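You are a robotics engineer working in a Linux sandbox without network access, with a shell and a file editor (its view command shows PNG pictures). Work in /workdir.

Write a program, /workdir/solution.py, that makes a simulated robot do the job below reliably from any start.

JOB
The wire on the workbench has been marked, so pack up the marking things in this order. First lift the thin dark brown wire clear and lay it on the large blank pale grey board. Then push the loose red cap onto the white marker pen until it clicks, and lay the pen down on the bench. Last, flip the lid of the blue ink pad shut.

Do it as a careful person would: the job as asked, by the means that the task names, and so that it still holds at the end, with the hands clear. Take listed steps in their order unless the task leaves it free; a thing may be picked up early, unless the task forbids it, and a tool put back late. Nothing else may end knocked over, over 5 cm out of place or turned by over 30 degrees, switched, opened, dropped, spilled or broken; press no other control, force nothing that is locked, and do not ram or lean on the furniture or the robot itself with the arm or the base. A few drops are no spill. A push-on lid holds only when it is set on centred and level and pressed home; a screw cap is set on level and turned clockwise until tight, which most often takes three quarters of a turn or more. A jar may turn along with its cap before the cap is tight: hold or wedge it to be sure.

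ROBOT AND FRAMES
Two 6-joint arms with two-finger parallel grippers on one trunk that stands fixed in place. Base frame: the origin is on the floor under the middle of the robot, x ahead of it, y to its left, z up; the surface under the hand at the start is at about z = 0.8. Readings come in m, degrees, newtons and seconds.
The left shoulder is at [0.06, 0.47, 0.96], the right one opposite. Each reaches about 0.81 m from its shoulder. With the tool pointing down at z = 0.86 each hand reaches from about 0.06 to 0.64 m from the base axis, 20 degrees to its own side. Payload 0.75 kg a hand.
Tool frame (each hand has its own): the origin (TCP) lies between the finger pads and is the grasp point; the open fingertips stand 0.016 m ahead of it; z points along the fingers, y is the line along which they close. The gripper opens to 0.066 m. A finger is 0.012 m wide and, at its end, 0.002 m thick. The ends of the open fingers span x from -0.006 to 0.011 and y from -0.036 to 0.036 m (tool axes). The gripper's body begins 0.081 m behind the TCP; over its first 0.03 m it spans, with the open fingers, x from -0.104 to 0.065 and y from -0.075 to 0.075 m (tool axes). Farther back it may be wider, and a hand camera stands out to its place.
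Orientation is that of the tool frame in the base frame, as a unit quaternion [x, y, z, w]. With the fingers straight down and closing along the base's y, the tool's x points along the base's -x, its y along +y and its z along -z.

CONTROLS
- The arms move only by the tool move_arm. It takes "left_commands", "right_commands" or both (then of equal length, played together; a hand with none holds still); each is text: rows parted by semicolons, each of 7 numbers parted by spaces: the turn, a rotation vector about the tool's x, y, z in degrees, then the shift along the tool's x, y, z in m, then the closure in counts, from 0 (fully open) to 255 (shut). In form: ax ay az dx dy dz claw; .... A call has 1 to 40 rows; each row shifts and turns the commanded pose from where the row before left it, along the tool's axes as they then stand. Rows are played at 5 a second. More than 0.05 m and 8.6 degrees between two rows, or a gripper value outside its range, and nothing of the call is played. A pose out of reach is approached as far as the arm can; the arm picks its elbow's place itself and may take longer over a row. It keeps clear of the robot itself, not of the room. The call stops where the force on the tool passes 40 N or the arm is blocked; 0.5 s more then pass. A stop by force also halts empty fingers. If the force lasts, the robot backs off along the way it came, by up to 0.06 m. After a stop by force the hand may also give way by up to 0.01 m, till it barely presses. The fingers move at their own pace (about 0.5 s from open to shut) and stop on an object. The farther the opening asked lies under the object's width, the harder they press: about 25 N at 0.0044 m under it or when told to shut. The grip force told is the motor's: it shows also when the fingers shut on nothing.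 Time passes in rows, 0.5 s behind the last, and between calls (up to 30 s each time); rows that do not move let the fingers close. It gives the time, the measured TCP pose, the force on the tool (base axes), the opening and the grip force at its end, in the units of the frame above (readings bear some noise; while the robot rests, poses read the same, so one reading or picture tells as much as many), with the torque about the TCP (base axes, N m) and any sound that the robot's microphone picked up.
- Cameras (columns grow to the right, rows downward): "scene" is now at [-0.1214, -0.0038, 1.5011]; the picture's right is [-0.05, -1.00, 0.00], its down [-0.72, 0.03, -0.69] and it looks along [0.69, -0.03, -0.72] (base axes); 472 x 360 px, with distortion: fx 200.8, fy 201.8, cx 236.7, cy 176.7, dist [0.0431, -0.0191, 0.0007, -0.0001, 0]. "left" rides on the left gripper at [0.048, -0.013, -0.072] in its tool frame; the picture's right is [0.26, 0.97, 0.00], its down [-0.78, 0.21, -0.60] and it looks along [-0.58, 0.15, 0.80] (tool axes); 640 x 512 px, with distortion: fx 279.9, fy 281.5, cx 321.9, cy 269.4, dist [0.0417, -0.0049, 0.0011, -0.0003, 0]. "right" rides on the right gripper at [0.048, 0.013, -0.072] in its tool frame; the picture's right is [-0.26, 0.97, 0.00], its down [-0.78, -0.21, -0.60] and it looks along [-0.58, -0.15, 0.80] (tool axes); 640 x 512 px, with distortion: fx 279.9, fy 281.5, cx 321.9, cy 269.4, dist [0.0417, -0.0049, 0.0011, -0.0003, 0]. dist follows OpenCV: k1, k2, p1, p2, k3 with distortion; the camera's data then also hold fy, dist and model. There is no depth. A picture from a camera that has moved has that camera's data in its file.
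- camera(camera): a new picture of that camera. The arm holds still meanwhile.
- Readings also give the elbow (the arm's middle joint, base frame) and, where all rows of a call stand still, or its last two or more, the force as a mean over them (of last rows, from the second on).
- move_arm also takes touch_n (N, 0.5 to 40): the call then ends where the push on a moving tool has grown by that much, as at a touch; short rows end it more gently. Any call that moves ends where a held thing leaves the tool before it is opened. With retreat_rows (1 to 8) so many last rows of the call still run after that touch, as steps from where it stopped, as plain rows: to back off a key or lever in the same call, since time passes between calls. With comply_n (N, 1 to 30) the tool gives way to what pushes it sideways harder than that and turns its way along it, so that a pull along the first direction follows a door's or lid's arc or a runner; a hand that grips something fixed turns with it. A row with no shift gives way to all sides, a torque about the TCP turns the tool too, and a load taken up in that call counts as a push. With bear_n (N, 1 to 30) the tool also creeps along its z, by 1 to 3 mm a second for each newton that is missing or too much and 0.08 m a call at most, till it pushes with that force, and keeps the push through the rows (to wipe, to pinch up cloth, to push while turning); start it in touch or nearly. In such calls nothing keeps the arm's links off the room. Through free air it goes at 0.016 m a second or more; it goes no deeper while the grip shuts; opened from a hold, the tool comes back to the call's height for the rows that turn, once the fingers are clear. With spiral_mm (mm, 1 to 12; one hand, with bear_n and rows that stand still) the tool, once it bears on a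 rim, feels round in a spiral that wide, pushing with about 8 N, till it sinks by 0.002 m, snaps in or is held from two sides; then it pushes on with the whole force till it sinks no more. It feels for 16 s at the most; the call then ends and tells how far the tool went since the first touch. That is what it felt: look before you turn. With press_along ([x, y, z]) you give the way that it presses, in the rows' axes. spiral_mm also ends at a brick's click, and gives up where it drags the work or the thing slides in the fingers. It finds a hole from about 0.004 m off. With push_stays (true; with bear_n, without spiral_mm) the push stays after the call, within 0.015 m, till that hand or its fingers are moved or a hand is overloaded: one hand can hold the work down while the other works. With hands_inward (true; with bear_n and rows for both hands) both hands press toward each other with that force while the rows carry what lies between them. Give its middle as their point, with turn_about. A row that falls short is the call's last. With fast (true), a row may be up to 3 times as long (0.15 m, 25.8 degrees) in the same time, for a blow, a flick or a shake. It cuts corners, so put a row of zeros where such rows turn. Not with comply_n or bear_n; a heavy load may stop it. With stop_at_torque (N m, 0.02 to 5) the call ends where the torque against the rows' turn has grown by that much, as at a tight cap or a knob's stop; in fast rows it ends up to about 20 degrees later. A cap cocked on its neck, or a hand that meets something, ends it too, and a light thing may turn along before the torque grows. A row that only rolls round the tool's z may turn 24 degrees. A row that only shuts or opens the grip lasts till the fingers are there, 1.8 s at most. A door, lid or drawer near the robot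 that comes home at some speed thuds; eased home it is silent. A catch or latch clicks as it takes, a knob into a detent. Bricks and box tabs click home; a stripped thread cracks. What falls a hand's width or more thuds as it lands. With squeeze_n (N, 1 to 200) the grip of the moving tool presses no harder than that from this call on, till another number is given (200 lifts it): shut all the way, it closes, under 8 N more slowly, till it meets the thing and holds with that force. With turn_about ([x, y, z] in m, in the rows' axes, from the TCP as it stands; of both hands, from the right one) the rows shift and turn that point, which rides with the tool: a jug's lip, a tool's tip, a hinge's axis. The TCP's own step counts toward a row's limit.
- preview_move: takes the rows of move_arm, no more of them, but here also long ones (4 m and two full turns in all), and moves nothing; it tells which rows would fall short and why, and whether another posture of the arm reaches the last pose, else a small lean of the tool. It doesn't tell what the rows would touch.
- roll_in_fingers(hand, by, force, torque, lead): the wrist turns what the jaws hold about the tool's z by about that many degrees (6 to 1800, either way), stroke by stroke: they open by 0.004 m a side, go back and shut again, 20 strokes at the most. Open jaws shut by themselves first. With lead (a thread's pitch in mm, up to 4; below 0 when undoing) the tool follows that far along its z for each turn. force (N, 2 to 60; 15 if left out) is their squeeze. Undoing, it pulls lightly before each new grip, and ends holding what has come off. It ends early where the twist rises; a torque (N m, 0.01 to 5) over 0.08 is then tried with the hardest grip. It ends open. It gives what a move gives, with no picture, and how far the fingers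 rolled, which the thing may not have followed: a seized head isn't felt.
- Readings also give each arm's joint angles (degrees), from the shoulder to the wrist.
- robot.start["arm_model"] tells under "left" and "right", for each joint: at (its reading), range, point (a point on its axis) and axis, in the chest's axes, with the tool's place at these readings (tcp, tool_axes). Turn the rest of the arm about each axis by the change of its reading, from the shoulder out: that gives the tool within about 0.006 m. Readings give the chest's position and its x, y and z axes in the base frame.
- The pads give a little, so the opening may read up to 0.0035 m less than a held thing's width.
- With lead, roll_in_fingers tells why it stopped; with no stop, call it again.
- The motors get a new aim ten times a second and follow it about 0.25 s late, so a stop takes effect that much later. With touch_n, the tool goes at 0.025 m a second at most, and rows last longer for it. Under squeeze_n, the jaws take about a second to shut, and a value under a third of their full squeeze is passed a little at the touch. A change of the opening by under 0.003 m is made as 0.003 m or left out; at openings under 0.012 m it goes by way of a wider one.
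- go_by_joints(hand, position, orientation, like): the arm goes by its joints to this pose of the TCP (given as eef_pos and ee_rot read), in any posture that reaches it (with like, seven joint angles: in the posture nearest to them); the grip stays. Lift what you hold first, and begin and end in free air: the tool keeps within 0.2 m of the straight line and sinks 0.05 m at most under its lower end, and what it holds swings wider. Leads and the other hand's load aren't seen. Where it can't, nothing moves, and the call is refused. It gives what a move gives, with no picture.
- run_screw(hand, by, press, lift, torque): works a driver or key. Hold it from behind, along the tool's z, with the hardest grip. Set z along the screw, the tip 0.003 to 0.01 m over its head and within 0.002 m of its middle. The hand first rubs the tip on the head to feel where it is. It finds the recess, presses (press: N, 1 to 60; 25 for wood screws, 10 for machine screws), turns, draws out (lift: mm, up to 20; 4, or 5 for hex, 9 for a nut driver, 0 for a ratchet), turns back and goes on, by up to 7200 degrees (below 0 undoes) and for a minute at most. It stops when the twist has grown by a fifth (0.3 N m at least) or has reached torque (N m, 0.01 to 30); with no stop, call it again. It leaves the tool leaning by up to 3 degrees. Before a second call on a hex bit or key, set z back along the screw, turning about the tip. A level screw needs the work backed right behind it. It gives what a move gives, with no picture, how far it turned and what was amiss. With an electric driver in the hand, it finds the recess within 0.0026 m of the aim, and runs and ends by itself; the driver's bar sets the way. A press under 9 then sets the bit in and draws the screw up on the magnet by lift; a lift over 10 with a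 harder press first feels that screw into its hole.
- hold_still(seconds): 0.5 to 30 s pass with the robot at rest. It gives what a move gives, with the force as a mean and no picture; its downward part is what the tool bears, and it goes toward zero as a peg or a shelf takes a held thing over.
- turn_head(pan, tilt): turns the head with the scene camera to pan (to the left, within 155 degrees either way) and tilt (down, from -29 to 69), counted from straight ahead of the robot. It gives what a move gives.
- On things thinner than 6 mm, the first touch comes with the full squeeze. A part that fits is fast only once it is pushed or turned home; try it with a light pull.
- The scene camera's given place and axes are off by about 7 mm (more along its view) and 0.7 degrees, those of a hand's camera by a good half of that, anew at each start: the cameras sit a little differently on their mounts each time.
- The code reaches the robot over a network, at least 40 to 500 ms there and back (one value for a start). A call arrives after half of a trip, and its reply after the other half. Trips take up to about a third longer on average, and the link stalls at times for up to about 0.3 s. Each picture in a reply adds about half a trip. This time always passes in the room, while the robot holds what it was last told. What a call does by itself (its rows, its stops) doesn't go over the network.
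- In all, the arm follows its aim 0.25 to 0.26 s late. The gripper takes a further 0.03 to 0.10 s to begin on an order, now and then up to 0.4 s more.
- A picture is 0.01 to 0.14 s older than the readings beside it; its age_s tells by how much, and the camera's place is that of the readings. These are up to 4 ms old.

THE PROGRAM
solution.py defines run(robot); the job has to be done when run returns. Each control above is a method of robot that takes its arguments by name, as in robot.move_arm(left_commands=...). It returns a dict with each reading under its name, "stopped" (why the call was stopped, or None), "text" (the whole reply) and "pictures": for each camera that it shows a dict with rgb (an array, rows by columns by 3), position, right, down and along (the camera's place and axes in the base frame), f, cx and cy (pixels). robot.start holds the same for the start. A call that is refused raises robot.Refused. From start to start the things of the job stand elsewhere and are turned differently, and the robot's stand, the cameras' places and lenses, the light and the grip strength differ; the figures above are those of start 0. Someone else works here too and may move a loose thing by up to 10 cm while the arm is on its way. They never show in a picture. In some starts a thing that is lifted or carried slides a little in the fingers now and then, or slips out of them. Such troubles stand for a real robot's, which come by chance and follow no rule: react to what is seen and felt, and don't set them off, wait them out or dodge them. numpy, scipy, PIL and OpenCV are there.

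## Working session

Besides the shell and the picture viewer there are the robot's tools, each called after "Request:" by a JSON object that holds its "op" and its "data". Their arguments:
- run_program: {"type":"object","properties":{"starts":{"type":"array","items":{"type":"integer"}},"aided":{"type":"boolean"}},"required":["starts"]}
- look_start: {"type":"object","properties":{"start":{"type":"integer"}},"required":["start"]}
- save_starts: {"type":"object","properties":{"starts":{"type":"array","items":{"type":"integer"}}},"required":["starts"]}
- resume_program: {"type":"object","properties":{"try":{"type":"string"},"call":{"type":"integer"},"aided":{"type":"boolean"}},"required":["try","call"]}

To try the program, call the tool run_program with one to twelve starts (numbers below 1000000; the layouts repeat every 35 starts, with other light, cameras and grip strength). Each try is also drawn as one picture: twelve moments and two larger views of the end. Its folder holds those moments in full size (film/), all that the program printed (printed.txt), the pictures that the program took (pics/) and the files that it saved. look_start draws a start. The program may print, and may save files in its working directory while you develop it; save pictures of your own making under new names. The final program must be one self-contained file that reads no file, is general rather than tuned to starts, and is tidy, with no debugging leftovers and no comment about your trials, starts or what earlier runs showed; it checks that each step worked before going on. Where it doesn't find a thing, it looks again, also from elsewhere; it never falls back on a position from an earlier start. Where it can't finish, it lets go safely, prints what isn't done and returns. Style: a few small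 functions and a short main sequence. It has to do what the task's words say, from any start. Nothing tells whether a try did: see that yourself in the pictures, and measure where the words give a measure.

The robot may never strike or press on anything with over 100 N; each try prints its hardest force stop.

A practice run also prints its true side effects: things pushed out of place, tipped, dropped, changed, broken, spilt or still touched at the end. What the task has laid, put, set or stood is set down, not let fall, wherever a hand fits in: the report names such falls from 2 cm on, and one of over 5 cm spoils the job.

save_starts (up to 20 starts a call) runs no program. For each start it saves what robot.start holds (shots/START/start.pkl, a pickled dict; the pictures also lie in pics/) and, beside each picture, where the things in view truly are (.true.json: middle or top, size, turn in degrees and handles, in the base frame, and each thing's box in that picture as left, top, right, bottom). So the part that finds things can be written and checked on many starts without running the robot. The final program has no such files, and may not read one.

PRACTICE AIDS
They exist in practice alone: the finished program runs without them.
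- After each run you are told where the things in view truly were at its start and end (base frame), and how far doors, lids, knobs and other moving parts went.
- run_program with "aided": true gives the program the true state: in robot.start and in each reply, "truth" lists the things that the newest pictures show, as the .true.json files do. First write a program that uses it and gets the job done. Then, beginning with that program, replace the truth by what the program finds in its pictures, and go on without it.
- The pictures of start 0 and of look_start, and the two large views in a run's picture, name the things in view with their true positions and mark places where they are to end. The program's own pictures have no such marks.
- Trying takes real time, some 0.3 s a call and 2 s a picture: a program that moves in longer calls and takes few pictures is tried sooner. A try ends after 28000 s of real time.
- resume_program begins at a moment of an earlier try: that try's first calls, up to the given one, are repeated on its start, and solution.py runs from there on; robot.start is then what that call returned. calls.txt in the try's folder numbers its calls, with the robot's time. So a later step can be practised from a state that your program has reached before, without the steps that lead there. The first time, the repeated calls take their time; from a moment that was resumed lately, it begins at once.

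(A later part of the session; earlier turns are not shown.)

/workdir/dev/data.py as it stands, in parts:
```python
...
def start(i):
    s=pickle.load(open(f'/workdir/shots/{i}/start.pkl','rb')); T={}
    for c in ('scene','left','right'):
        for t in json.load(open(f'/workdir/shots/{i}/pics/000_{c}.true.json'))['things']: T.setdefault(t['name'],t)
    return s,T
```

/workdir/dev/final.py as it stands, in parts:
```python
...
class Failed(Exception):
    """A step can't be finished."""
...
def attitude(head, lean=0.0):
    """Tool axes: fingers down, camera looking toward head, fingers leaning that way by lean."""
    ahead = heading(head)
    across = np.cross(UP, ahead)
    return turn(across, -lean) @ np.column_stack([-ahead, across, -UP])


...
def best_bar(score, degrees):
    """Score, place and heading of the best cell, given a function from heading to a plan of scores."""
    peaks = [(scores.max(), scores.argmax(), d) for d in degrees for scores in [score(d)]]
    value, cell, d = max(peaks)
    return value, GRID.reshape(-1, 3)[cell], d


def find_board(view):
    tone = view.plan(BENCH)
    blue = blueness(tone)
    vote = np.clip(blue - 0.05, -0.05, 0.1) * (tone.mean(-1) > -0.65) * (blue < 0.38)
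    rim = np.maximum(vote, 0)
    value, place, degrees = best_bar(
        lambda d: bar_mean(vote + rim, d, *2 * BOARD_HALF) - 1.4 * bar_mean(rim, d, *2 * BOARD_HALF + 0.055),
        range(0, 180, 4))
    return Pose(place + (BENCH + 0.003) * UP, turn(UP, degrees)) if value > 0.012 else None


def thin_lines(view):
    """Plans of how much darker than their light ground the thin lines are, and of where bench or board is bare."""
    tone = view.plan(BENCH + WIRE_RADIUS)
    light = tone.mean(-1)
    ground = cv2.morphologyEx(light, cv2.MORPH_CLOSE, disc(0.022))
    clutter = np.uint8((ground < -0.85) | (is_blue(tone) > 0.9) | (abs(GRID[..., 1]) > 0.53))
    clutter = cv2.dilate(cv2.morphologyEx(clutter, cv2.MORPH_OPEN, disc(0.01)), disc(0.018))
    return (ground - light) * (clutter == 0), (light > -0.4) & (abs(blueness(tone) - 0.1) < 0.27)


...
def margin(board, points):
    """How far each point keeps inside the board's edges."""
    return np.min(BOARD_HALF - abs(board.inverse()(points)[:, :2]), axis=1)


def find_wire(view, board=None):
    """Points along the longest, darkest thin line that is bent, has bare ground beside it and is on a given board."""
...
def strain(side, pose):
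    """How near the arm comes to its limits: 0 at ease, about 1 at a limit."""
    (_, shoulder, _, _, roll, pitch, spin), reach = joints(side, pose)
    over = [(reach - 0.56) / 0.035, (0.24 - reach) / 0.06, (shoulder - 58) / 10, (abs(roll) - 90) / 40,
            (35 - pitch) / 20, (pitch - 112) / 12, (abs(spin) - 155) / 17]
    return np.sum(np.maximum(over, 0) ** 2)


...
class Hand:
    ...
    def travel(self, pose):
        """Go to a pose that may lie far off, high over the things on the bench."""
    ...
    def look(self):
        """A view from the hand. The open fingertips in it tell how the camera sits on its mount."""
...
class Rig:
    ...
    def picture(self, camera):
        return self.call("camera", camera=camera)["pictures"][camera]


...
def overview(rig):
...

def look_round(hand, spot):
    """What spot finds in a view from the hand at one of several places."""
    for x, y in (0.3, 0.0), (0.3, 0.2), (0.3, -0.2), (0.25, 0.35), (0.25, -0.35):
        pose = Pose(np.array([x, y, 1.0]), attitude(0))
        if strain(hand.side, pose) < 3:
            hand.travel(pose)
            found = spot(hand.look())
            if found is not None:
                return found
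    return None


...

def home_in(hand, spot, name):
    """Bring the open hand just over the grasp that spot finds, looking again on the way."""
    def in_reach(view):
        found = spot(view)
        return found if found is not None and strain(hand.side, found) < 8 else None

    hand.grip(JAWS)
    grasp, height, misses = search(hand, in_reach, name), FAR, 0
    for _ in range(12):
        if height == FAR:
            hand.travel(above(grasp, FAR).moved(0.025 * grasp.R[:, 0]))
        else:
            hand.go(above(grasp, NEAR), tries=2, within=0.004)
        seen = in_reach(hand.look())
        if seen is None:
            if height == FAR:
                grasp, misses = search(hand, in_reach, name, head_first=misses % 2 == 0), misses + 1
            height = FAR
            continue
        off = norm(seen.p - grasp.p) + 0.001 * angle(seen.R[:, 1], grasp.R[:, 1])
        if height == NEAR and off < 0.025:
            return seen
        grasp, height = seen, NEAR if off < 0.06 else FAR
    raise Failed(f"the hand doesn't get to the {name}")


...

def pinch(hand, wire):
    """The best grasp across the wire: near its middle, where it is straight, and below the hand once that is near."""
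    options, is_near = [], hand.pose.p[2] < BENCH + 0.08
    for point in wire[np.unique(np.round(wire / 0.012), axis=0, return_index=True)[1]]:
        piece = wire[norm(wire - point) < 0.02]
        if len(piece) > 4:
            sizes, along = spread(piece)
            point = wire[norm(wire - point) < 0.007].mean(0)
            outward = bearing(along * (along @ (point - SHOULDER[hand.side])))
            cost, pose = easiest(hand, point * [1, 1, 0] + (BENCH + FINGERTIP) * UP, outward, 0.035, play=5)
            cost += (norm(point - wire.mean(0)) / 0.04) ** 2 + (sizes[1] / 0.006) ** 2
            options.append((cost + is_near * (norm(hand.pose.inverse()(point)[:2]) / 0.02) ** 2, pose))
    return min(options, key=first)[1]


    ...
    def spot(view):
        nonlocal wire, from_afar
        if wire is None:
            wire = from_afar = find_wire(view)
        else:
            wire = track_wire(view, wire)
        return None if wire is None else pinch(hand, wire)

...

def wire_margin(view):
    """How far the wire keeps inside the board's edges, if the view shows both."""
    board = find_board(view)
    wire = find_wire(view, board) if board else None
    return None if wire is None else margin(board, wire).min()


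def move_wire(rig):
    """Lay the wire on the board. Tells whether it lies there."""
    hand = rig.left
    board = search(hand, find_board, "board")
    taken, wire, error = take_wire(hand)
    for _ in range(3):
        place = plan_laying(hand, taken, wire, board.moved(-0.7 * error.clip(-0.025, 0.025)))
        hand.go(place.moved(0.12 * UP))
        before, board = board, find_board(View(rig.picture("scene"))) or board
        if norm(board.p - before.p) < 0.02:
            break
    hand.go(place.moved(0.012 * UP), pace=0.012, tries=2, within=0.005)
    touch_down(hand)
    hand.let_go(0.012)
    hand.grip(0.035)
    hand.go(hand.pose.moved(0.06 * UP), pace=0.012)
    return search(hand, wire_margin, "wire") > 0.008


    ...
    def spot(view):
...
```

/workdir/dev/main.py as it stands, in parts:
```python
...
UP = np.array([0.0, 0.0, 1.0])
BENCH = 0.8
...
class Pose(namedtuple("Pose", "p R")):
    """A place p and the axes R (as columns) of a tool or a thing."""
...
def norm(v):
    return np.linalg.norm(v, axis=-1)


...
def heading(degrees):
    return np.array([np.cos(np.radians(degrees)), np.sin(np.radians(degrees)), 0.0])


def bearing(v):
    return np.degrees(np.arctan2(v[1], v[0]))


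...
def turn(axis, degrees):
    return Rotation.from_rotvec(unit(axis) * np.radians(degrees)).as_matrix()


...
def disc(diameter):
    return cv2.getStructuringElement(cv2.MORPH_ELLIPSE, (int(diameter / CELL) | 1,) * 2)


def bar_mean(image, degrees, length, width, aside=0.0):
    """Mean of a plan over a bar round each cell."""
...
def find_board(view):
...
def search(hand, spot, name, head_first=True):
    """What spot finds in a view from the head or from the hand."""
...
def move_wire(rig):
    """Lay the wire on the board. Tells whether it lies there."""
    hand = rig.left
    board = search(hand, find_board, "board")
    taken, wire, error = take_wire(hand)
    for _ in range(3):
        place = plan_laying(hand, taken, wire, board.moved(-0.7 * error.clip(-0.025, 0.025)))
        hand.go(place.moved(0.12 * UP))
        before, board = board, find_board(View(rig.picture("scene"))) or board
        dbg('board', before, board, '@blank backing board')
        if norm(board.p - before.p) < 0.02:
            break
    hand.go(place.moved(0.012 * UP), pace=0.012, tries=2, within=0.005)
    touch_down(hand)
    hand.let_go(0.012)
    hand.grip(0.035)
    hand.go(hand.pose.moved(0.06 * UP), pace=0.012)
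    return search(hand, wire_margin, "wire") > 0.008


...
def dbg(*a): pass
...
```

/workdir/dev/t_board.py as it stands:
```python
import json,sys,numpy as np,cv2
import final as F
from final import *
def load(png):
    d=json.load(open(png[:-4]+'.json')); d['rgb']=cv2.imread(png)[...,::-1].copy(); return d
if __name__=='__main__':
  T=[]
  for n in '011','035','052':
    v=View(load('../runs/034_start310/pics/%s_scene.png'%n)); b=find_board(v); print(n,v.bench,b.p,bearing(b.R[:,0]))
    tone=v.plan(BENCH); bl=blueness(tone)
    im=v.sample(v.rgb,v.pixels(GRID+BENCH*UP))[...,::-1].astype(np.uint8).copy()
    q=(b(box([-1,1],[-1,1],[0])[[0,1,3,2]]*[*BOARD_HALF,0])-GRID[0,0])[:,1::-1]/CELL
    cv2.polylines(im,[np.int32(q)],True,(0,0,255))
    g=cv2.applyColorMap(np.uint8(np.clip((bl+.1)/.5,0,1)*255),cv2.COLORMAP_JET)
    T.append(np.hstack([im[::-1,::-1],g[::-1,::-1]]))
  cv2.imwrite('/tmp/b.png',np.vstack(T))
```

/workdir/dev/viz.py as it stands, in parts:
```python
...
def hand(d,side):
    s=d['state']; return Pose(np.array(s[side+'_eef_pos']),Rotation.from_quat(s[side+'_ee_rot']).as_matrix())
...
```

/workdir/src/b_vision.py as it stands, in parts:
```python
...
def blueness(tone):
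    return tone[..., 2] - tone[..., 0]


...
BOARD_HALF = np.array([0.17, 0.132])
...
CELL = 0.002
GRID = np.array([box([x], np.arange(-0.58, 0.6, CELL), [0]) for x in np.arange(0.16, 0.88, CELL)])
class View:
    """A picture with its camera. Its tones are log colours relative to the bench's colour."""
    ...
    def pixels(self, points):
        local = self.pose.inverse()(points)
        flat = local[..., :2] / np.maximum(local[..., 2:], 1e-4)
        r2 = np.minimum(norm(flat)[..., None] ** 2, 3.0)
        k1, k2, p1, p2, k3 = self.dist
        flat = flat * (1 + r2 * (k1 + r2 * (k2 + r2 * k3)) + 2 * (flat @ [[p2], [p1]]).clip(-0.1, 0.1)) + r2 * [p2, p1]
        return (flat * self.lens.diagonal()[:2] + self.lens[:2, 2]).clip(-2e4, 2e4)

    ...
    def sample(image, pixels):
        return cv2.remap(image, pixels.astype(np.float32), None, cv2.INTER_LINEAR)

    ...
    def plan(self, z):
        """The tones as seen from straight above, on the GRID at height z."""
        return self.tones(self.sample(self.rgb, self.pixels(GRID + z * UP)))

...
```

View /tmp/b.png

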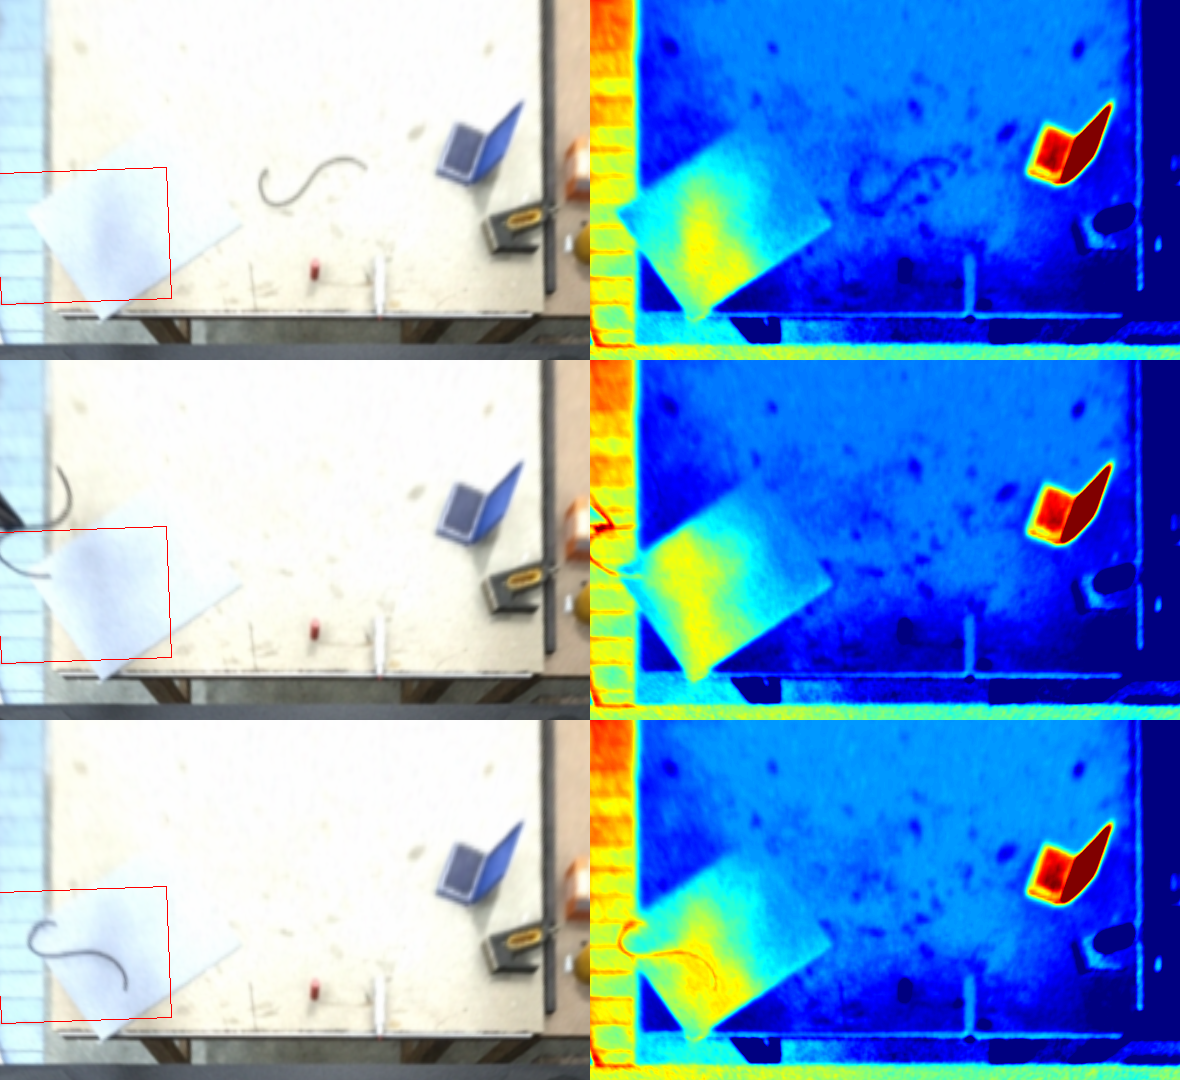

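```bash
cd /workdir/dev; nproc; cat > boardset.py <<'E'
import json,glob,os,re,numpy as np,pickle
from t_board import *
def truth():
    out={}
    for f in glob.glob('/workdir/shots/*/pics/*.true.json'):
        s=int(f.split('/')[3])%35
        for t in [v for v in json.load(open(f)).values() if isinstance(v,list) and v and isinstance(v[0],dict)][0]:
            out.setdefault(s,{}).setdefault(t['name'],t)
    return out
def items():
    L=[]
    for r in sorted(glob.glob('/workdir/runs/0[123]*_start*')):
        if int(os.path.basename(r)[:3])<16 or not os.path.exists(r+'/calls.txt'): continue
        s=int(re.search(r'start(\d+)',r)[1])
        sc=sorted(glob.glob(r+'/pics/*_scene.png'))[1:]
        if len(sc)<4: continue
        L.append((s,r,sc))
    return L
if __name__=='__main__':
    L=items(); print(len(L),len({s for s,_,_ in L}))
    B={}
    for s,r,sc in L:
        if s not in B: B[s]=View(load(sc[0])).bench
    for s in sorted(B,key=lambda s:-B[s][2])[:12]: print(s,B[s].round())
    for s in sorted(B,key=lambda s:B[s].sum())[:4]: print(s,B[s].round())
    print(np.percentile([b[0] for b in B.values()],[5,25,50,75,95]))
E
python3 boardset.py
```

```text
2
91 87
310 [254. 253. 246.]
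296 [229. 233. 224.]
272 [246. 243. 218.]
117 [254. 252. 217.]
76 [225. 223. 211.]
224 [235. 228. 210.]
63 [242. 235. 208.]
188 [228. 226. 208.]
123 [224. 223. 206.]
128 [239. 229. 205.]
304 [250. 235. 205.]
72 [222. 216. 203.]
295 [166. 152. 132.]
114 [185. 175. 153.]
292 [195. 178. 150.]
307 [187. 180. 160.]
[186.29469604 199.41355896 215.06658936 227.5447464  242.4259552 ]
```

Request:
{"op": "save_starts", "data": {"starts": [1000,1001,1002,1003,1004,1005,1006,1007,1008,1009,1010,1011,1012,1013,1014,1015,1016,1017,1018,1019]}}

```text
shots/1000: start.pkl, pics/000_scene.true.json, pics/000_right.true.json, pics/000_left.true.json
shots/1001: start.pkl, pics/000_scene.true.json, pics/000_right.true.json, pics/000_left.true.json
shots/1002: start.pkl, pics/000_scene.true.json, pics/000_right.true.json, pics/000_left.true.json
shots/1003: start.pkl, pics/000_scene.true.json, pics/000_right.true.json, pics/000_left.true.json
shots/1004: start.pkl, pics/000_scene.true.json, pics/000_right.true.json, pics/000_left.true.json
shots/1005: start.pkl, pics/000_scene.true.json, pics/000_right.true.json, pics/000_left.true.json
shots/1006: start.pkl, pics/000_scene.true.json, pics/000_right.true.json, pics/000_left.true.json
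shots/1007: start.pkl, pics/000_scene.true.json, pics/000_right.true.json, pics/000_left.true.json
shots/1008: start.pkl, pics/000_scene.true.json, pics/000_right.true.json, pics/000_left.true.json
shots/1009: start.pkl, pics/000_scene.true.json, pics/000_right.true.json, pics/000_left.true.json
shots/1010: start.pkl, pics/000_scene.true.json, pics/000_right.true.json, pics/000_left.true.json
shots/1011: start.pkl, pics/000_scene.true.json, pics/000_right.true.json, pics/000_left.true.json
shots/1012: start.pkl, pics/000_scene.true.json, pics/000_right.true.json, pics/000_left.true.json
shots/1013: start.pkl, pics/000_scene.true.json, pics/000_right.true.json, pics/000_left.true.json
shots/1014: start.pkl, pics/000_scene.true.json, pics/000_right.true.json, pics/000_left.true.json
shots/1015: start.pkl, pics/000_scene.true.json, pics/000_right.true.json, pics/000_left.true.json
shots/1016: start.pkl, pics/000_scene.true.json, pics/000_right.true.json, pics/000_left.true.json
shots/1017: start.pkl, pics/000_scene.true.json, pics/000_right.true.json, pics/000_left.true.json
shots/1018: start.pkl, pics/000_scene.true.json, pics/000_right.true.json, pics/000_left.true.json
shots/1019: start.pkl, pics/000_scene.true.json, pics/000_right.true.json, pics/000_left.true.json
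```

Request:
{"op": "save_starts", "data": {"starts": [1020,1021,1022,1023,1024,1025,1026,1027,1028,1029,1030,1031,1032,1033,1034,1035,1036,1037,1038,1039]}}

```text
shots/1020: start.pkl, pics/000_scene.true.json, pics/000_right.true.json, pics/000_left.true.json
shots/1021: start.pkl, pics/000_scene.true.json, pics/000_right.true.json, pics/000_left.true.json
shots/1022: start.pkl, pics/000_scene.true.json, pics/000_right.true.json, pics/000_left.true.json
shots/1023: start.pkl, pics/000_scene.true.json, pics/000_right.true.json, pics/000_left.true.json
shots/1024: start.pkl, pics/000_scene.true.json, pics/000_right.true.json, pics/000_left.true.json
shots/1025: start.pkl, pics/000_scene.true.json, pics/000_right.true.json, pics/000_left.true.json
shots/1026: start.pkl, pics/000_scene.true.json, pics/000_right.true.json, pics/000_left.true.json
shots/1027: start.pkl, pics/000_scene.true.json, pics/000_right.true.json, pics/000_left.true.json
shots/1028: start.pkl, pics/000_scene.true.json, pics/000_right.true.json, pics/000_left.true.json
shots/1029: start.pkl, pics/000_scene.true.json, pics/000_right.true.json, pics/000_left.true.json
shots/1030: start.pkl, pics/000_scene.true.json, pics/000_right.true.json, pics/000_left.true.json
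shots/1031: start.pkl, pics/000_scene.true.json, pics/000_right.true.json, pics/000_left.true.json
shots/1032: start.pkl, pics/000_scene.true.json, pics/000_right.true.json, pics/000_left.true.json
shots/1033: start.pkl, pics/000_scene.true.json, pics/000_right.true.json, pics/000_left.true.json
shots/1034: start.pkl, pics/000_scene.true.json, pics/000_right.true.json, pics/000_left.true.json
shots/1035: start.pkl, pics/000_scene.true.json, pics/000_right.true.json, pics/000_left.true.json
shots/1036: start.pkl, pics/000_scene.true.json, pics/000_right.true.json, pics/000_left.true.json
shots/1037: start.pkl, pics/000_scene.true.json, pics/000_right.true.json, pics/000_left.true.json
shots/1038: start.pkl, pics/000_scene.true.json, pics/000_right.true.json, pics/000_left.true.json
shots/1039: start.pkl, pics/000_scene.true.json, pics/000_right.true.json, pics/000_left.true.json
```

Request:
{"op": "save_starts", "data": {"starts": [1040,1041,1042,1043,1044,1045,1046,1047,1048,1049,1050,1051,1052,1053,1054,1055,1056,1057,1058,1059]}}

```text
shots/1040: start.pkl, pics/000_scene.true.json, pics/000_right.true.json, pics/000_left.true.json
shots/1041: start.pkl, pics/000_scene.true.json, pics/000_right.true.json, pics/000_left.true.json
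shots/1042: start.pkl, pics/000_scene.true.json, pics/000_right.true.json, pics/000_left.true.json
shots/1043: start.pkl, pics/000_scene.true.json, pics/000_right.true.json, pics/000_left.true.json
shots/1044: start.pkl, pics/000_scene.true.json, pics/000_right.true.json, pics/000_left.true.json
shots/1045: start.pkl, pics/000_scene.true.json, pics/000_right.true.json, pics/000_left.true.json
shots/1046: start.pkl, pics/000_scene.true.json, pics/000_right.true.json, pics/000_left.true.json
shots/1047: start.pkl, pics/000_scene.true.json, pics/000_right.true.json, pics/000_left.true.json
shots/1048: start.pkl, pics/000_scene.true.json, pics/000_right.true.json, pics/000_left.true.json
shots/1049: start.pkl, pics/000_scene.true.json, pics/000_right.true.json, pics/000_left.true.json
shots/1050: start.pkl, pics/000_scene.true.json, pics/000_right.true.json, pics/000_left.true.json
shots/1051: start.pkl, pics/000_scene.true.json, pics/000_right.true.json, pics/000_left.true.json
shots/1052: start.pkl, pics/000_scene.true.json, pics/000_right.true.json, pics/000_left.true.json
shots/1053: start.pkl, pics/000_scene.true.json, pics/000_right.true.json, pics/000_left.true.json
shots/1054: start.pkl, pics/000_scene.true.json, pics/000_right.true.json, pics/000_left.true.json
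shots/1055: start.pkl, pics/000_scene.true.json, pics/000_right.true.json, pics/000_left.true.json
shots/1056: start.pkl, pics/000_scene.true.json, pics/000_right.true.json, pics/000_left.true.json
shots/1057: start.pkl, pics/000_scene.true.json, pics/000_right.true.json, pics/000_left.true.json
shots/1058: start.pkl, pics/000_scene.true.json, pics/000_right.true.json, pics/000_left.true.json
shots/1059: start.pkl, pics/000_scene.true.json, pics/000_right.true.json, pics/000_left.true.json
```

Request:
{"op": "save_starts", "data": {"starts": [1060,1061,1062,1063,1064,1065,1066,1067,1068,1069,1070,1071,1072,1073,1074,1075,1076,1077,1078,1079]}}

```text
shots/1060: start.pkl, pics/000_scene.true.json, pics/000_right.true.json, pics/000_left.true.json
shots/1061: start.pkl, pics/000_scene.true.json, pics/000_right.true.json, pics/000_left.true.json
shots/1062: start.pkl, pics/000_scene.true.json, pics/000_right.true.json, pics/000_left.true.json
shots/1063: start.pkl, pics/000_scene.true.json, pics/000_right.true.json, pics/000_left.true.json
shots/1064: start.pkl, pics/000_scene.true.json, pics/000_right.true.json, pics/000_left.true.json
shots/1065: start.pkl, pics/000_scene.true.json, pics/000_right.true.json, pics/000_left.true.json
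shots/1066: start.pkl, pics/000_scene.true.json, pics/000_right.true.json, pics/000_left.true.json
shots/1067: start.pkl, pics/000_scene.true.json, pics/000_right.true.json, pics/000_left.true.json
shots/1068: start.pkl, pics/000_scene.true.json, pics/000_right.true.json, pics/000_left.true.json
shots/1069: start.pkl, pics/000_scene.true.json, pics/000_right.true.json, pics/000_left.true.json
shots/1070: start.pkl, pics/000_scene.true.json, pics/000_right.true.json, pics/000_left.true.json
shots/1071: start.pkl, pics/000_scene.true.json, pics/000_right.true.json, pics/000_left.true.json
shots/1072: start.pkl, pics/000_scene.true.json, pics/000_right.true.json, pics/000_left.true.json
shots/1073: start.pkl, pics/000_scene.true.json, pics/000_right.true.json, pics/000_left.true.json
shots/1074: start.pkl, pics/000_scene.true.json, pics/000_right.true.json, pics/000_left.true.json
shots/1075: start.pkl, pics/000_scene.true.json, pics/000_right.true.json, pics/000_left.true.json
shots/1076: start.pkl, pics/000_scene.true.json, pics/000_right.true.json, pics/000_left.true.json
shots/1077: start.pkl, pics/000_scene.true.json, pics/000_right.true.json, pics/000_left.true.json
shots/1078: start.pkl, pics/000_scene.true.json, pics/000_right.true.json, pics/000_left.true.json
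shots/1079: start.pkl, pics/000_scene.true.json, pics/000_right.true.json, pics/000_left.true.json
```

Request:
{"op": "save_starts", "data": {"starts": [1080,1081,1082,1083,1084,1085,1086,1087,1088,1089,1090,1091,1092,1093,1094,1095,1096,1097,1098,1099]}}

```text
shots/1080: start.pkl, pics/000_scene.true.json, pics/000_right.true.json, pics/000_left.true.json
shots/1081: start.pkl, pics/000_scene.true.json, pics/000_right.true.json, pics/000_left.true.json
shots/1082: start.pkl, pics/000_scene.true.json, pics/000_right.true.json, pics/000_left.true.json
shots/1083: start.pkl, pics/000_scene.true.json, pics/000_right.true.json, pics/000_left.true.json
shots/1084: start.pkl, pics/000_scene.true.json, pics/000_right.true.json, pics/000_left.true.json
shots/1085: start.pkl, pics/000_scene.true.json, pics/000_right.true.json, pics/000_left.true.json
shots/1086: start.pkl, pics/000_scene.true.json, pics/000_right.true.json, pics/000_left.true.json
shots/1087: start.pkl, pics/000_scene.true.json, pics/000_right.true.json, pics/000_left.true.json
shots/1088: start.pkl, pics/000_scene.true.json, pics/000_right.true.json, pics/000_left.true.json
shots/1089: start.pkl, pics/000_scene.true.json, pics/000_right.true.json, pics/000_left.true.json
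shots/1090: start.pkl, pics/000_scene.true.json, pics/000_right.true.json, pics/000_left.true.json
shots/1091: start.pkl, pics/000_scene.true.json, pics/000_right.true.json, pics/000_left.true.json
shots/1092: start.pkl, pics/000_scene.true.json, pics/000_right.true.json, pics/000_left.true.json
shots/1093: start.pkl, pics/000_scene.true.json, pics/000_right.true.json, pics/000_left.true.json
shots/1094: start.pkl, pics/000_scene.true.json, pics/000_right.true.json, pics/000_left.true.json
shots/1095: start.pkl, pics/000_scene.true.json, pics/000_right.true.json, pics/000_left.true.json
shots/1096: start.pkl, pics/000_scene.true.json, pics/000_right.true.json, pics/000_left.true.json
shots/1097: start.pkl, pics/000_scene.true.json, pics/000_right.true.json, pics/000_left.true.json
shots/1098: start.pkl, pics/000_scene.true.json, pics/000_right.true.json, pics/000_left.true.json
shots/1099: start.pkl, pics/000_scene.true.json, pics/000_right.true.json, pics/000_left.true.json
```

Request:
{"op": "save_starts", "data": {"starts": [1100,1101,1102,1103,1104,1105,1106,1107,1108,1109,1110,1111,1112,1113,1114,1115,1116,1117,1118,1119]}}

```text
shots/1100: start.pkl, pics/000_scene.true.json, pics/000_right.true.json, pics/000_left.true.json
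shots/1101: start.pkl, pics/000_scene.true.json, pics/000_right.true.json, pics/000_left.true.json
shots/1102: start.pkl, pics/000_scene.true.json, pics/000_right.true.json, pics/000_left.true.json
shots/1103: start.pkl, pics/000_scene.true.json, pics/000_right.true.json, pics/000_left.true.json
shots/1104: start.pkl, pics/000_scene.true.json, pics/000_right.true.json, pics/000_left.true.json
shots/1105: start.pkl, pics/000_scene.true.json, pics/000_right.true.json, pics/000_left.true.json
shots/1106: start.pkl, pics/000_scene.true.json, pics/000_right.true.json, pics/000_left.true.json
shots/1107: start.pkl, pics/000_scene.true.json, pics/000_right.true.json, pics/000_left.true.json
shots/1108: start.pkl, pics/000_scene.true.json, pics/000_right.true.json, pics/000_left.true.json
shots/1109: start.pkl, pics/000_scene.true.json, pics/000_right.true.json, pics/000_left.true.json
shots/1110: start.pkl, pics/000_scene.true.json, pics/000_right.true.json, pics/000_left.true.json
shots/1111: start.pkl, pics/000_scene.true.json, pics/000_right.true.json, pics/000_left.true.json
shots/1112: start.pkl, pics/000_scene.true.json, pics/000_right.true.json, pics/000_left.true.json
shots/1113: start.pkl, pics/000_scene.true.json, pics/000_right.true.json, pics/000_left.true.json
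shots/1114: start.pkl, pics/000_scene.true.json, pics/000_right.true.json, pics/000_left.true.json
shots/1115: start.pkl, pics/000_scene.true.json, pics/000_right.true.json, pics/000_left.true.json
shots/1116: start.pkl, pics/000_scene.true.json, pics/000_right.true.json, pics/000_left.true.json
shots/1117: start.pkl, pics/000_scene.true.json, pics/000_right.true.json, pics/000_left.true.json
shots/1118: start.pkl, pics/000_scene.true.json, pics/000_right.true.json, pics/000_left.true.json
shots/1119: start.pkl, pics/000_scene.true.json, pics/000_right.true.json, pics/000_left.true.json
```

Request:
{"op": "save_starts", "data": {"starts": [1120,1121,1122,1123,1124,1125,1126,1127,1128,1129,1130,1131,1132,1133,1134,1135,1136,1137,1138,1139]}}

```text
shots/1120: start.pkl, pics/000_scene.true.json, pics/000_right.true.json, pics/000_left.true.json
shots/1121: start.pkl, pics/000_scene.true.json, pics/000_right.true.json, pics/000_left.true.json
shots/1122: start.pkl, pics/000_scene.true.json, pics/000_right.true.json, pics/000_left.true.json
shots/1123: start.pkl, pics/000_scene.true.json, pics/000_right.true.json, pics/000_left.true.json
shots/1124: start.pkl, pics/000_scene.true.json, pics/000_right.true.json, pics/000_left.true.json
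shots/1125: start.pkl, pics/000_scene.true.json, pics/000_right.true.json, pics/000_left.true.json
shots/1126: start.pkl, pics/000_scene.true.json, pics/000_right.true.json, pics/000_left.true.json
shots/1127: start.pkl, pics/000_scene.true.json, pics/000_right.true.json, pics/000_left.true.json
shots/1128: start.pkl, pics/000_scene.true.json, pics/000_right.true.json, pics/000_left.true.json
shots/1129: start.pkl, pics/000_scene.true.json, pics/000_right.true.json, pics/000_left.true.json
shots/1130: start.pkl, pics/000_scene.true.json, pics/000_right.true.json, pics/000_left.true.json
shots/1131: start.pkl, pics/000_scene.true.json, pics/000_right.true.json, pics/000_left.true.json
shots/1132: start.pkl, pics/000_scene.true.json, pics/000_right.true.json, pics/000_left.true.json
shots/1133: start.pkl, pics/000_scene.true.json, pics/000_right.true.json, pics/000_left.true.json
shots/1134: start.pkl, pics/000_scene.true.json, pics/000_right.true.json, pics/000_left.true.json
shots/1135: start.pkl, pics/000_scene.true.json, pics/000_right.true.json, pics/000_left.true.json
shots/1136: start.pkl, pics/000_scene.true.json, pics/000_right.true.json, pics/000_left.true.json
shots/1137: start.pkl, pics/000_scene.true.json, pics/000_right.true.json, pics/000_left.true.json
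shots/1138: start.pkl, pics/000_scene.true.json, pics/000_right.true.json, pics/000_left.true.json
shots/1139: start.pkl, pics/000_scene.true.json, pics/000_right.true.json, pics/000_left.true.json
```

```bash
cd /workdir/dev; cat > extremes.py <<'E'
from boardset import *
R={}
for d in sorted(glob.glob('/workdir/shots/1???'))+['/workdir/runs/034_start310']:
    s=int(re.findall(r'\d+',d)[-1]); R[s]={}
    for c in 'scene','left','right':
        p=load(d+'/pics/000_%s.png'%c); v=View(p); g=p['rgb'].astype(np.float32).mean(-1)
        noise=np.median(abs(g-cv2.GaussianBlur(g,(0,0),1))[g>100]) if (g>100).any() else 0
        R[s][c]=np.r_[v.bench,noise]
pickle.dump(R,open('/tmp/extremes.pkl','wb'))
for c in 'scene','left','right':
    print(c)
    for name,key in ('bright',lambda b:-b[:3].sum()),('dark',lambda b:b[:3].sum()),('blue',lambda b:b[0]/b[2]),('warm',lambda b:-b[0]/b[2]),('noise',lambda b:-b[3]):
        print('  ',name,*['%d%s'%(s,np.int32(R[s][c][:3]) if name!='noise' else '(%.1f)'%R[s][c][3]) for s in sorted(R,key=lambda s:key(R[s][c]))[:5]])
E
python3 extremes.py
```

```text
scene
   bright 1039[254 250 218] 310[243 241 224] 1094[243 236 224] 1054[253 235 209] 1062[250 237 209]
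   dark 1125[142 139 130] 1059[170 151 133] 1083[180 166 136] 1077[172 162 150] 1088[180 166 144]
   blue 1028[208 215 207] 1029[175 179 170] 1074[175 177 170] 1132[197 208 186] 1085[236 236 222]
   warm 1067[239 208 172] 1087[198 175 144] 1061[249 224 187] 1083[180 166 136] 1091[213 191 161]
   noise 1057(1.9) 1025(1.9) 1118(1.9) 1084(1.8) 1126(1.8)
left
   bright 1048[254 254 254] 1079[254 246 220] 1039[254 247 211] 310[252 236 209] 1085[234 236 216]
   dark 1059[159 147 122] 1087[167 152 126] 1055[159 154 139] 1027[167 156 141] 1103[173 157 134]
   blue 1036[182 197 188] 1048[254 254 254] 1129[212 217 208] 1117[208 208 196] 1082[202 199 188]
   warm 1083[189 166 132] 1061[218 191 158] 1138[190 168 138] 1122[235 207 172] 1040[225 199 166]
   noise 1132(1.4) 1107(1.4) 1005(1.4) 1108(1.3) 1096(1.3)
right
   bright 1113[254 254 253] 1048[254 246 212] 1133[254 237 204] 1085[247 239 203] 1119[254 231 201]
   dark 1056[164 144 117] 1108[166 145 115] 1131[155 154 132] 1077[161 156 143] 1123[165 155 140]
   blue 1113[254 254 253] 1079[200 200 192] 1116[159 166 153] 1074[165 165 155] 1018[170 169 159]
   warm 1065[231 195 155] 1044[225 189 154] 1108[166 145 115] 1017[207 172 146] 1056[164 144 117]
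   noise 1092(1.4) 1049(1.4) 1057(1.4) 1137(1.3) 1106(1.3)
```

```bash
cd /workdir/dev; cat > t_board2.py <<'E'
from boardset import *
import time
from multiprocessing import Pool
cv2.setNumThreads(1)
def new_board(view, scale=0.004, sig=0.004):
    blue = cv2.GaussianBlur(blueness(view.plan(BENCH)), (0, 0), sig / CELL)
    slope = np.stack(np.gradient(blue), -1)
    def edges(degrees):
        total = 0
        for side in range(4):
            along = degrees + 90 * side
            outward = heading(along + 90)[:2]
            edge = np.tanh(-slope @ np.float32(outward) / scale)
            total = total + bar_mean(edge, along, 2 * BOARD_HALF[side % 2], 0.012, BOARD_HALF[1 - side % 2]) / 4
        return total
    S=np.array([edges(d) for d in range(0,180,4)])
    k,i,j=np.unravel_index(S.argmax(),S.shape)
    far=norm(GRID-GRID[i,j])>0.05
    return Pose(GRID[i,j]+.803*UP,turn(UP,4*k)),S.max(),S.max(0)[far].max()
TR=truth()
def err(b,s):
    t=TR[s%35]['blank backing board']
    return (np.inf,0) if b is None else (norm(b.p[:2]-t['centre'][:2]),(bearing(b.R[:,0])-t['yaw']+90)%180-90)
def job(a):
    s,f,top=a
    p=load(f)
    if top:
        g=top/View(p).bench[2]; p['rgb']=np.clip(p['rgb']*g,0,254).astype(np.uint8)
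    v=View(p); t=time.process_time(); b,sc,sec=new_board(v); t=time.process_time()-t
    return s,f[-13:],top,err(F.find_board(v),s)[0],*err(b,s),sc,sec,t
if __name__=='__main__':
    seen=set();J=[]
    for s,r,sc in items():
        if s in seen: continue
        seen.add(s); J+=[(s,sc[0],0)]
        if len(seen)%2 or s==310: J+=[(s,sc[2],0),(s,sc[0],250),(s,sc[0],275)]
    R=Pool(2).map(job,J)
    pickle.dump(R,open('/tmp/board2.pkl','wb'))
    for top in 0,250,275:
        Q=[r for r in R if r[2]==top]
        print(top,len(Q),'old bad',sum(r[3]>.04 for r in Q),'new bad',sum(r[4]>.04 for r in Q),'err',np.percentile([r[4] for r in Q],[50,90]).round(3),'score',np.percentile([r[6] for r in Q],[0,10,50]).round(2),'second',np.percentile([r[7] for r in Q],[50,100]).round(2),'t',np.mean([r[8] for r in Q]))
        for r in [r for r in Q if r[4]>.04 or abs(r[5])>6][:10]: print('   ',r[0],r[1],np.round(r[3:8],2))
E
time python3 t_board2.py
```

```text
0 131 old bad 2 new bad 0 err [0.012 0.02 ] score [0.56 0.84 0.98] second [0.52 0.66] t 2.9603319502366396
250 44 old bad 27 new bad 23 err [0.09 0.69] score [0.45 0.49 0.55] second [0.5  0.66] t 2.6585986369772754
    37 009_scene.png [ 0.31  0.65 50.    0.47  0.43]
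    60 009_scene.png [ 0.16  0.52 30.    0.57  0.54]
    76 009_scene.png [ 0.16  0.69 87.    0.5   0.48]
    113 009_scene.png [  0.63   0.68 -33.     0.56   0.48]
    116 009_scene.png [ 0.3   0.77 86.    0.5   0.45]
    127 009_scene.png [ 0.39  0.13 66.    0.52  0.52]
    188 009_scene.png [  0.12   0.1  -23.     0.62   0.55]
    204 010_scene.png [ 0.67  0.62 50.    0.51  0.5 ]
    206 009_scene.png [ 0.17  0.68 42.    0.51  0.46]
    245 013_scene.png [ 0.63  0.64 16.    0.49  0.48]
275 44 old bad 44 new bad 44 err [0.641 0.688] score [0.43 0.45 0.49] second [0.46 0.57] t 2.691328463340913
    37 009_scene.png [  inf  0.64 50.    0.46  0.45]
    50 012_scene.png [     inf  4.0e-02 -8.8e+01  4.7e-01  4.6e-01]
    60 009_scene.png [ 0.36  0.54 34.    0.51  0.5 ]
    72 009_scene.png [  inf  0.52 38.    0.45  0.43]
    76 009_scene.png [ 0.37  0.67 -5.    0.49  0.48]
    105 009_scene.png [   inf   0.66 -72.     0.49   0.48]
    108 009_scene.png [  inf  0.21 70.    0.46  0.44]
    113 009_scene.png [   inf   0.68 -33.     0.55   0.5 ]
    116 009_scene.png [  inf  0.77 86.    0.5   0.44]
    123 009_scene.png [  0.43   0.68 -67.     0.46   0.46]
real	8m11.007s
user	14m16.531s
sys	1m20.800s
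```

```bash
cd /workdir; python3 - <<'E'
import cv2,numpy as np
ims=[cv2.resize(cv2.imread(f'shots/{s}/pics/000_{c}.png'),(400,320)) for s,c in ((1048,'left'),(1113,'right'),(1039,'scene'),(1125,'scene'),(1036,'left'),(1079,'left'))]
cv2.imwrite('/tmp/x.png',np.vstack([np.hstack(ims[:3]),np.hstack(ims[3:])]))
E
```

```text
(no output)
```

View /tmp/x.png

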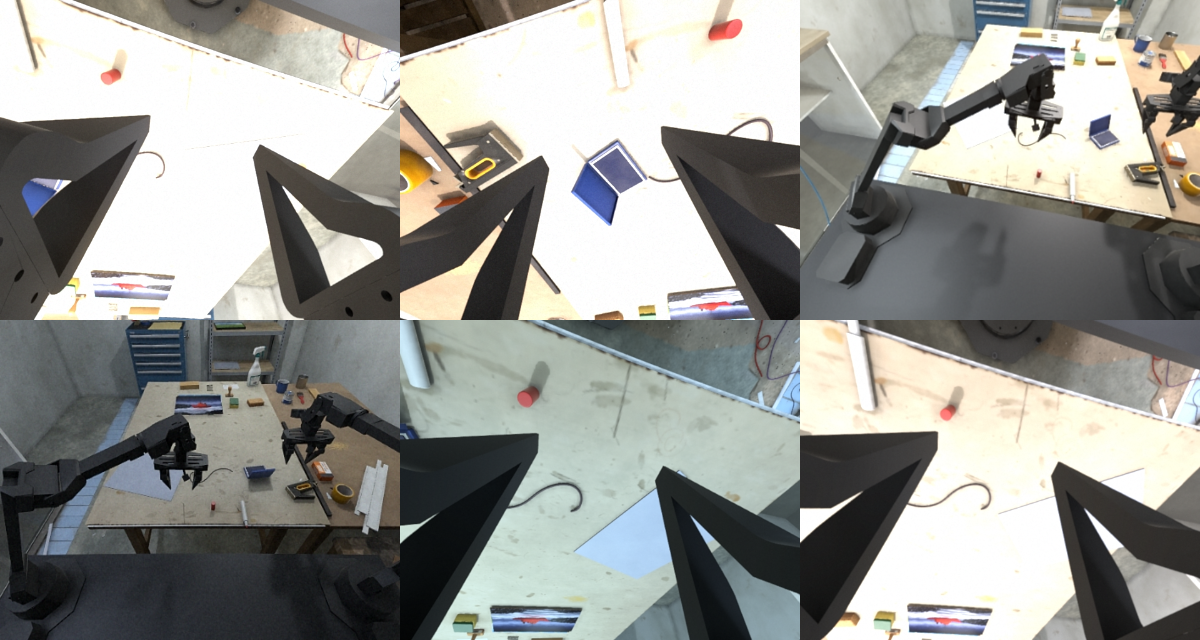

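```bash
cd /workdir/dev; python3 - <<'E'
from boardset import *
for r in '034_start310','033_start295','034_start304':
  for c in 'scene','left','right':
    out=[]
    for f in sorted(glob.glob('../runs/%s/pics/*_%s.png'%(r,c)))[:9]:
        p=load(f); g=p['rgb'].mean(-1)
        # linear mean and plain mean
        out.append('%d/%d/%d'%(g.mean(),255*np.mean((g/255)**2.2)**(1/2.2),View(p).bench[2]))
    print(r[-3:],c,*out)
p0=load('../runs/034_start310/pics/000_scene.png');p1=load('../runs/034_start310/pics/011_scene.png')
v0,v1=View(p0),View(p1)
pts=np.array([[.3,-.1,.8],[.3,0.05,.8],[.9,0,.8],[.15,0,.8],[1.0,-.3,.8]])
print(v0.sample(v0.rgb,v0.pixels(pts)[None])[0].round(),v1.sample(v1.rgb,v1.pixels(pts)[None])[0].round(), p0['along'],p1['along'])
E
```

```text
310 scene 138/158/224 154/172/246 154/172/244 155/173/247 154/172/244 154/172/248 151/170/229 150/169/233 154/172/247
310 left 171/195/209 165/187/189 170/191/210 159/180/197 140/165/194 155/179/198 157/187/209 121/158/218 127/165/229
310 right 154/177/201 161/182/200 128/155/204 126/152/193 133/159/209 110/141/209 108/139/206 115/148/219 121/154/223
295 scene 75/89/129 85/99/132 85/98/131 84/98/131 85/98/132 85/98/132 83/97/128 83/97/131 85/98/132
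295 left 134/155/170 137/157/157 134/154/176 124/144/163 124/149/173 121/146/165 120/144/159 109/141/181 99/129/167
295 right 124/149/169 138/160/170 104/127/169 99/121/152 100/121/156 91/120/180 94/124/186 92/122/185 94/125/189
304 scene 129/147/203 141/160/204 141/160/205 142/159/201 141/160/204 141/160/205 140/159/205 140/158/202 141/160/206
304 left 137/159/172 146/168/174 160/181/190 148/168/176 121/146/168 122/144/156 150/173/175 115/146/177 118/153/189
304 right 140/164/183 149/170/179 115/139/170 118/143/171 110/133/167 107/138/189 99/129/177 102/133/183 103/134/184
[[226. 221. 199.]
 [233. 229. 208.]
 [134. 139. 144.]
 [ 88.  92.  99.]
 [253. 253. 254.]] [[247. 243. 223.]
 [242. 239. 218.]
 [250. 251. 251.]
 [ 98. 104. 111.]
 [255. 254. 254.]] [0.5436, 0.0742, -0.836] [0.6677, 0.0008, -0.7445]
```

```bash
cd /workdir/dev; cat > t_board3.py <<'E'
from boardset import *
import time
from multiprocessing import Pool
cv2.setNumThreads(1)
def bar2(image, degrees, length, width, aside):
    C=2*CELL
    cells = int(np.hypot(length, width + 2 * abs(aside)) / C / 2) + 1
    offsets = (np.moveaxis(np.mgrid[-cells:cells + 1, -cells:cells + 1], 0, -1)) * C
    inside = ((abs(offsets @ heading(degrees)[:2]) <= length / 2) & (abs(offsets @ heading(degrees + 90)[:2] - aside) <= width / 2))
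    return cv2.filter2D(np.float32(image), -1, np.float32(inside / inside.sum()), borderType=cv2.BORDER_CONSTANT)
def new_board(view, scale, mask):
    tone=view.plan(BENCH)
    slope = np.stack(np.gradient(cv2.GaussianBlur(blueness(tone), (0, 0), 2)), -1)/scale
    if mask:
        slope=slope*cv2.erode(np.uint8((tone.mean(-1)>-0.65)&(blueness(tone)<0.38)),disc(0.014))[...,None]
    slope=np.float32(slope[::2,::2]); G=GRID[::2,::2]
    def edges(degrees):
        sides = [(degrees + 90 * k, BOARD_HALF[k % 2], BOARD_HALF[1 - k % 2]) for k in range(4)]
        return sum(bar2(np.tanh(slope @ np.float32(heading(d - 90)[:2])), d, 2 * half, 0.012, aside) for d, half, aside in sides) / 4
    S=np.array([edges(d) for d in range(0,180,4)])
    k,i,j=np.unravel_index(S.argmax(),S.shape)
    return Pose(G[i,j]+.803*UP,turn(UP,4*k)),S.max()
TR=truth()
def err(b,s):
    t=TR[s%35]['blank backing board']
    return norm(b.p[:2]-t['centre'][:2])
V=[(.004,1),(.008,0),(.008,1),(.014,1)]
def job(a):
    s,f,kind=a
    p=load(f)
    if kind in (235,250):
        g=kind/View(p).bench[2]; p['rgb']=np.clip(p['rgb']*g,0,254).astype(np.uint8)
    v=View(p); out=[]
    for var in V:
        b,sc=new_board(v,*var); out.append((err(b,s),sc))
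    return s,kind,out
if __name__=='__main__':
    seen=set();J=[]
    for s,r,sc in items():
        if s<280 or s in seen: continue
        seen.add(s); J+=[(s,sc[0],'head'),(s,sc[2],'over'),(s,sc[0],235),(s,sc[0],250),(s,sorted(glob.glob(r+'/pics/*_left.png'))[1],'hand')]
    R=Pool(2).map(job,J)
    pickle.dump(R,open('/tmp/board3.pkl','wb'))
    for k,var in enumerate(V):
      print(var,'310:',[np.round(r[2][k],2).tolist() for r in R if r[0]==310 and r[1] in('head','over','hand')])
      for kind in 'head','over','hand',235,250:
        Q=np.array([r[2][k] for r in R if r[1]==kind]); ok=Q[:,0]<.045
        print('  ',kind,'ok',ok.sum(),np.percentile(Q[ok,1],[0,10,50]).round(2) if ok.any() else '','bad',(~ok).sum(),np.sort(Q[~ok,1])[::-1][:3].round(2))
E
time python3 t_board3.py
```

```text
(0.004, 1) 310: [[0.01, 0.56], [0.01, 0.57], [0.01, 0.54]]
   head ok 35 [0.56 0.8  0.98] bad 0 []
   over ok 35 [0.47 0.7  0.89] bad 0 []
   hand ok 33 [0.4  0.47 0.56] bad 2 [0.5  0.31]
   235 ok 34 [0.39 0.56 0.74] bad 1 [0.54]
   250 ok 24 [0.36 0.42 0.49] bad 11 [0.53 0.51 0.48]
(0.008, 0) 310: [[0.01, 0.44], [0.02, 0.49], [0.01, 0.64]]
   head ok 35 [0.44 0.76 0.95] bad 0 []
   over ok 35 [0.49 0.75 0.9 ] bad 0 []
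   hand ok 34 [0.33 0.47 0.58] bad 1 [0.48]
   235 ok 27 [0.45 0.52 0.64] bad 8 [0.55 0.52 0.51]
   250 ok 10 [0.39 0.44 0.54] bad 25 [0.59 0.57 0.53]
(0.008, 1) 310: [[0.01, 0.44], [0.01, 0.47], [0.01, 0.51]]
   head ok 35 [0.44 0.75 0.95] bad 0 []
   over ok 35 [0.38 0.67 0.85] bad 0 []
   hand ok 33 [0.29 0.42 0.51] bad 2 [0.47 0.43]
   235 ok 33 [0.3  0.45 0.6 ] bad 2 [0.41 0.32]
   250 ok 23 [0.3  0.32 0.4 ] bad 12 [0.44 0.38 0.38]
(0.014, 1) 310: [[0.01, 0.34], [0.02, 0.37], [0.01, 0.46]]
   head ok 35 [0.34 0.64 0.82] bad 0 []
   over ok 34 [0.37 0.62 0.75] bad 1 [0.3]
   hand ok 33 [0.27 0.4  0.47] bad 2 [0.43 0.38]
   235 ok 32 [0.23 0.34 0.48] bad 3 [0.32 0.31 0.24]
   250 ok 20 [0.23 0.23 0.33] bad 15 [0.34 0.3  0.3 ]
real	4m46.819s
user	9m9.637s
sys	0m10.520s
```

```bash
cd /workdir; cp dev/final.py dev/fallback_034.py; python3 - <<'E'
import re
def sub(f,a,b):
    s=open('src/'+f).read(); assert s.count(a)==1,(f,a,s.count(a)); open('src/'+f,'w').write(s.replace(a,b))
def between(f,a,b,new):
    s=open('src/'+f).read(); i=s.index(a); j=s.index(b,i); open('src/'+f,'w').write(s[:i]+new+s[j:])
between('c_find.py','def find_board(view):','def thin_lines','''def find_board(view):
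    """How clearly the view shows the board, by the step in blueness along its four edges, and the board's pose."""
    def edges(degrees):
        sides = [(degrees + 90 * k, BOARD_HALF[k % 2], BOARD_HALF[1 - k % 2]) for k in range(4)]
        return sum(bar_mean(np.tanh(slope @ heading(d - 90)[:2]), d, 2 * half, 0.012, out) for d, half, out in sides) / 4

    tone = view.plan(BENCH)
    pale = cv2.erode(np.uint8((tone.mean(-1) > -0.65) & (blueness(tone) < 0.38)), disc(0.014))
    slope = np.dstack(np.gradient(cv2.GaussianBlur(blueness(tone), (0, 0), 2)) * pale) / 0.008
    value, place, degrees = best_bar(edges, range(0, 180, 4))
    dbg('find_board', value, place, degrees, '@blank backing board')
    return value, Pose(place + (BENCH + 0.003) * UP, turn(UP, degrees))


''')
between('e_take.py','def look_round(hand, spot):','def home_in','''def look_round(hand, head_first=True):
    """One view after another, from the head and from the hand at several places."""
    if head_first:
        yield overview(hand.rig)
    for x, y in (0.3, 0.0), (0.3, 0.2), (0.3, -0.2), (0.25, 0.35), (0.25, -0.35):
        pose = Pose(np.array([x, y, 1.0]), attitude(0))
        if strain(hand.side, pose) < 3:
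            hand.travel(pose)
            yield hand.look()
    if not head_first:
        yield overview(hand.rig)


def search(hand, spot, name, head_first=True):
    """What spot finds in the first view that shows it."""
    for view in look_round(hand, head_first):
        found = spot(view)
        if found is not None:
            return found
    raise Failed(f"the {name} is not to be seen within reach")


''')
sub('f_wire.py','''def pinch(hand, wire):''','''CLEAR = 0.55


def locate_board(hand):
    """The board in the first view that shows it clearly, or else in the clearest one."""
    best = (0.35, None)
    for view in look_round(hand):
        best = max(best, find_board(view), key=first)
        if best[0] > CLEAR:
            break
    if best[1] is None:
        raise Failed("the board is not to be seen")
    return best[1]


def pinch(hand, wire):''')
between('f_wire.py','def wire_margin(view):','def move_wire','''def wire_margin(hand):
    """How far the wire keeps inside the board's edges."""
    board = locate_board(hand)
    wire = search(hand, lambda view: find_wire(view, board), "wire")
    dbg('laid', margin(board, wire).min(), '@brown wire')
    return margin(board, wire).min()


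''')
sub('f_wire.py','board = search(hand, find_board, "board")','board = locate_board(hand)')
sub('f_wire.py','''        before, board = board, find_board(View(rig.picture("scene"))) or board
''','''        before, (_, board) = board, max((CLEAR, board), find_board(View(rig.picture("scene"))), key=first)
''')
sub('f_wire.py','return search(hand, wire_margin, "wire") > 0.008','return wire_margin(hand) > 0.008')
E
python3 dev/build.py; awk 'length>120{print FNR": "$0}' dev/final.py; cd dev; python3 - <<'E'
from t_board import *
import time
t=time.time(); print(F.find_board(View(load('../runs/034_start310/pics/011_scene.png'))),time.time()-t)
E
cp full.py ../solution.py
```

```text
379:         return sum(bar_mean(np.tanh(slope @ heading(d - 90)[:2]), d, 2 * half, 0.012, out) for d, half, out in sides) / 4
(np.float32(0.44600514), Pose(p=array([0.448, 0.326, 0.803]), R=array([[-0.5      , -0.8660254,  0.       ],
       [ 0.8660254, -0.5      ,  0.       ],
       [ 0.       ,  0.       ,  1.       ]]))) 3.21095871925354
```

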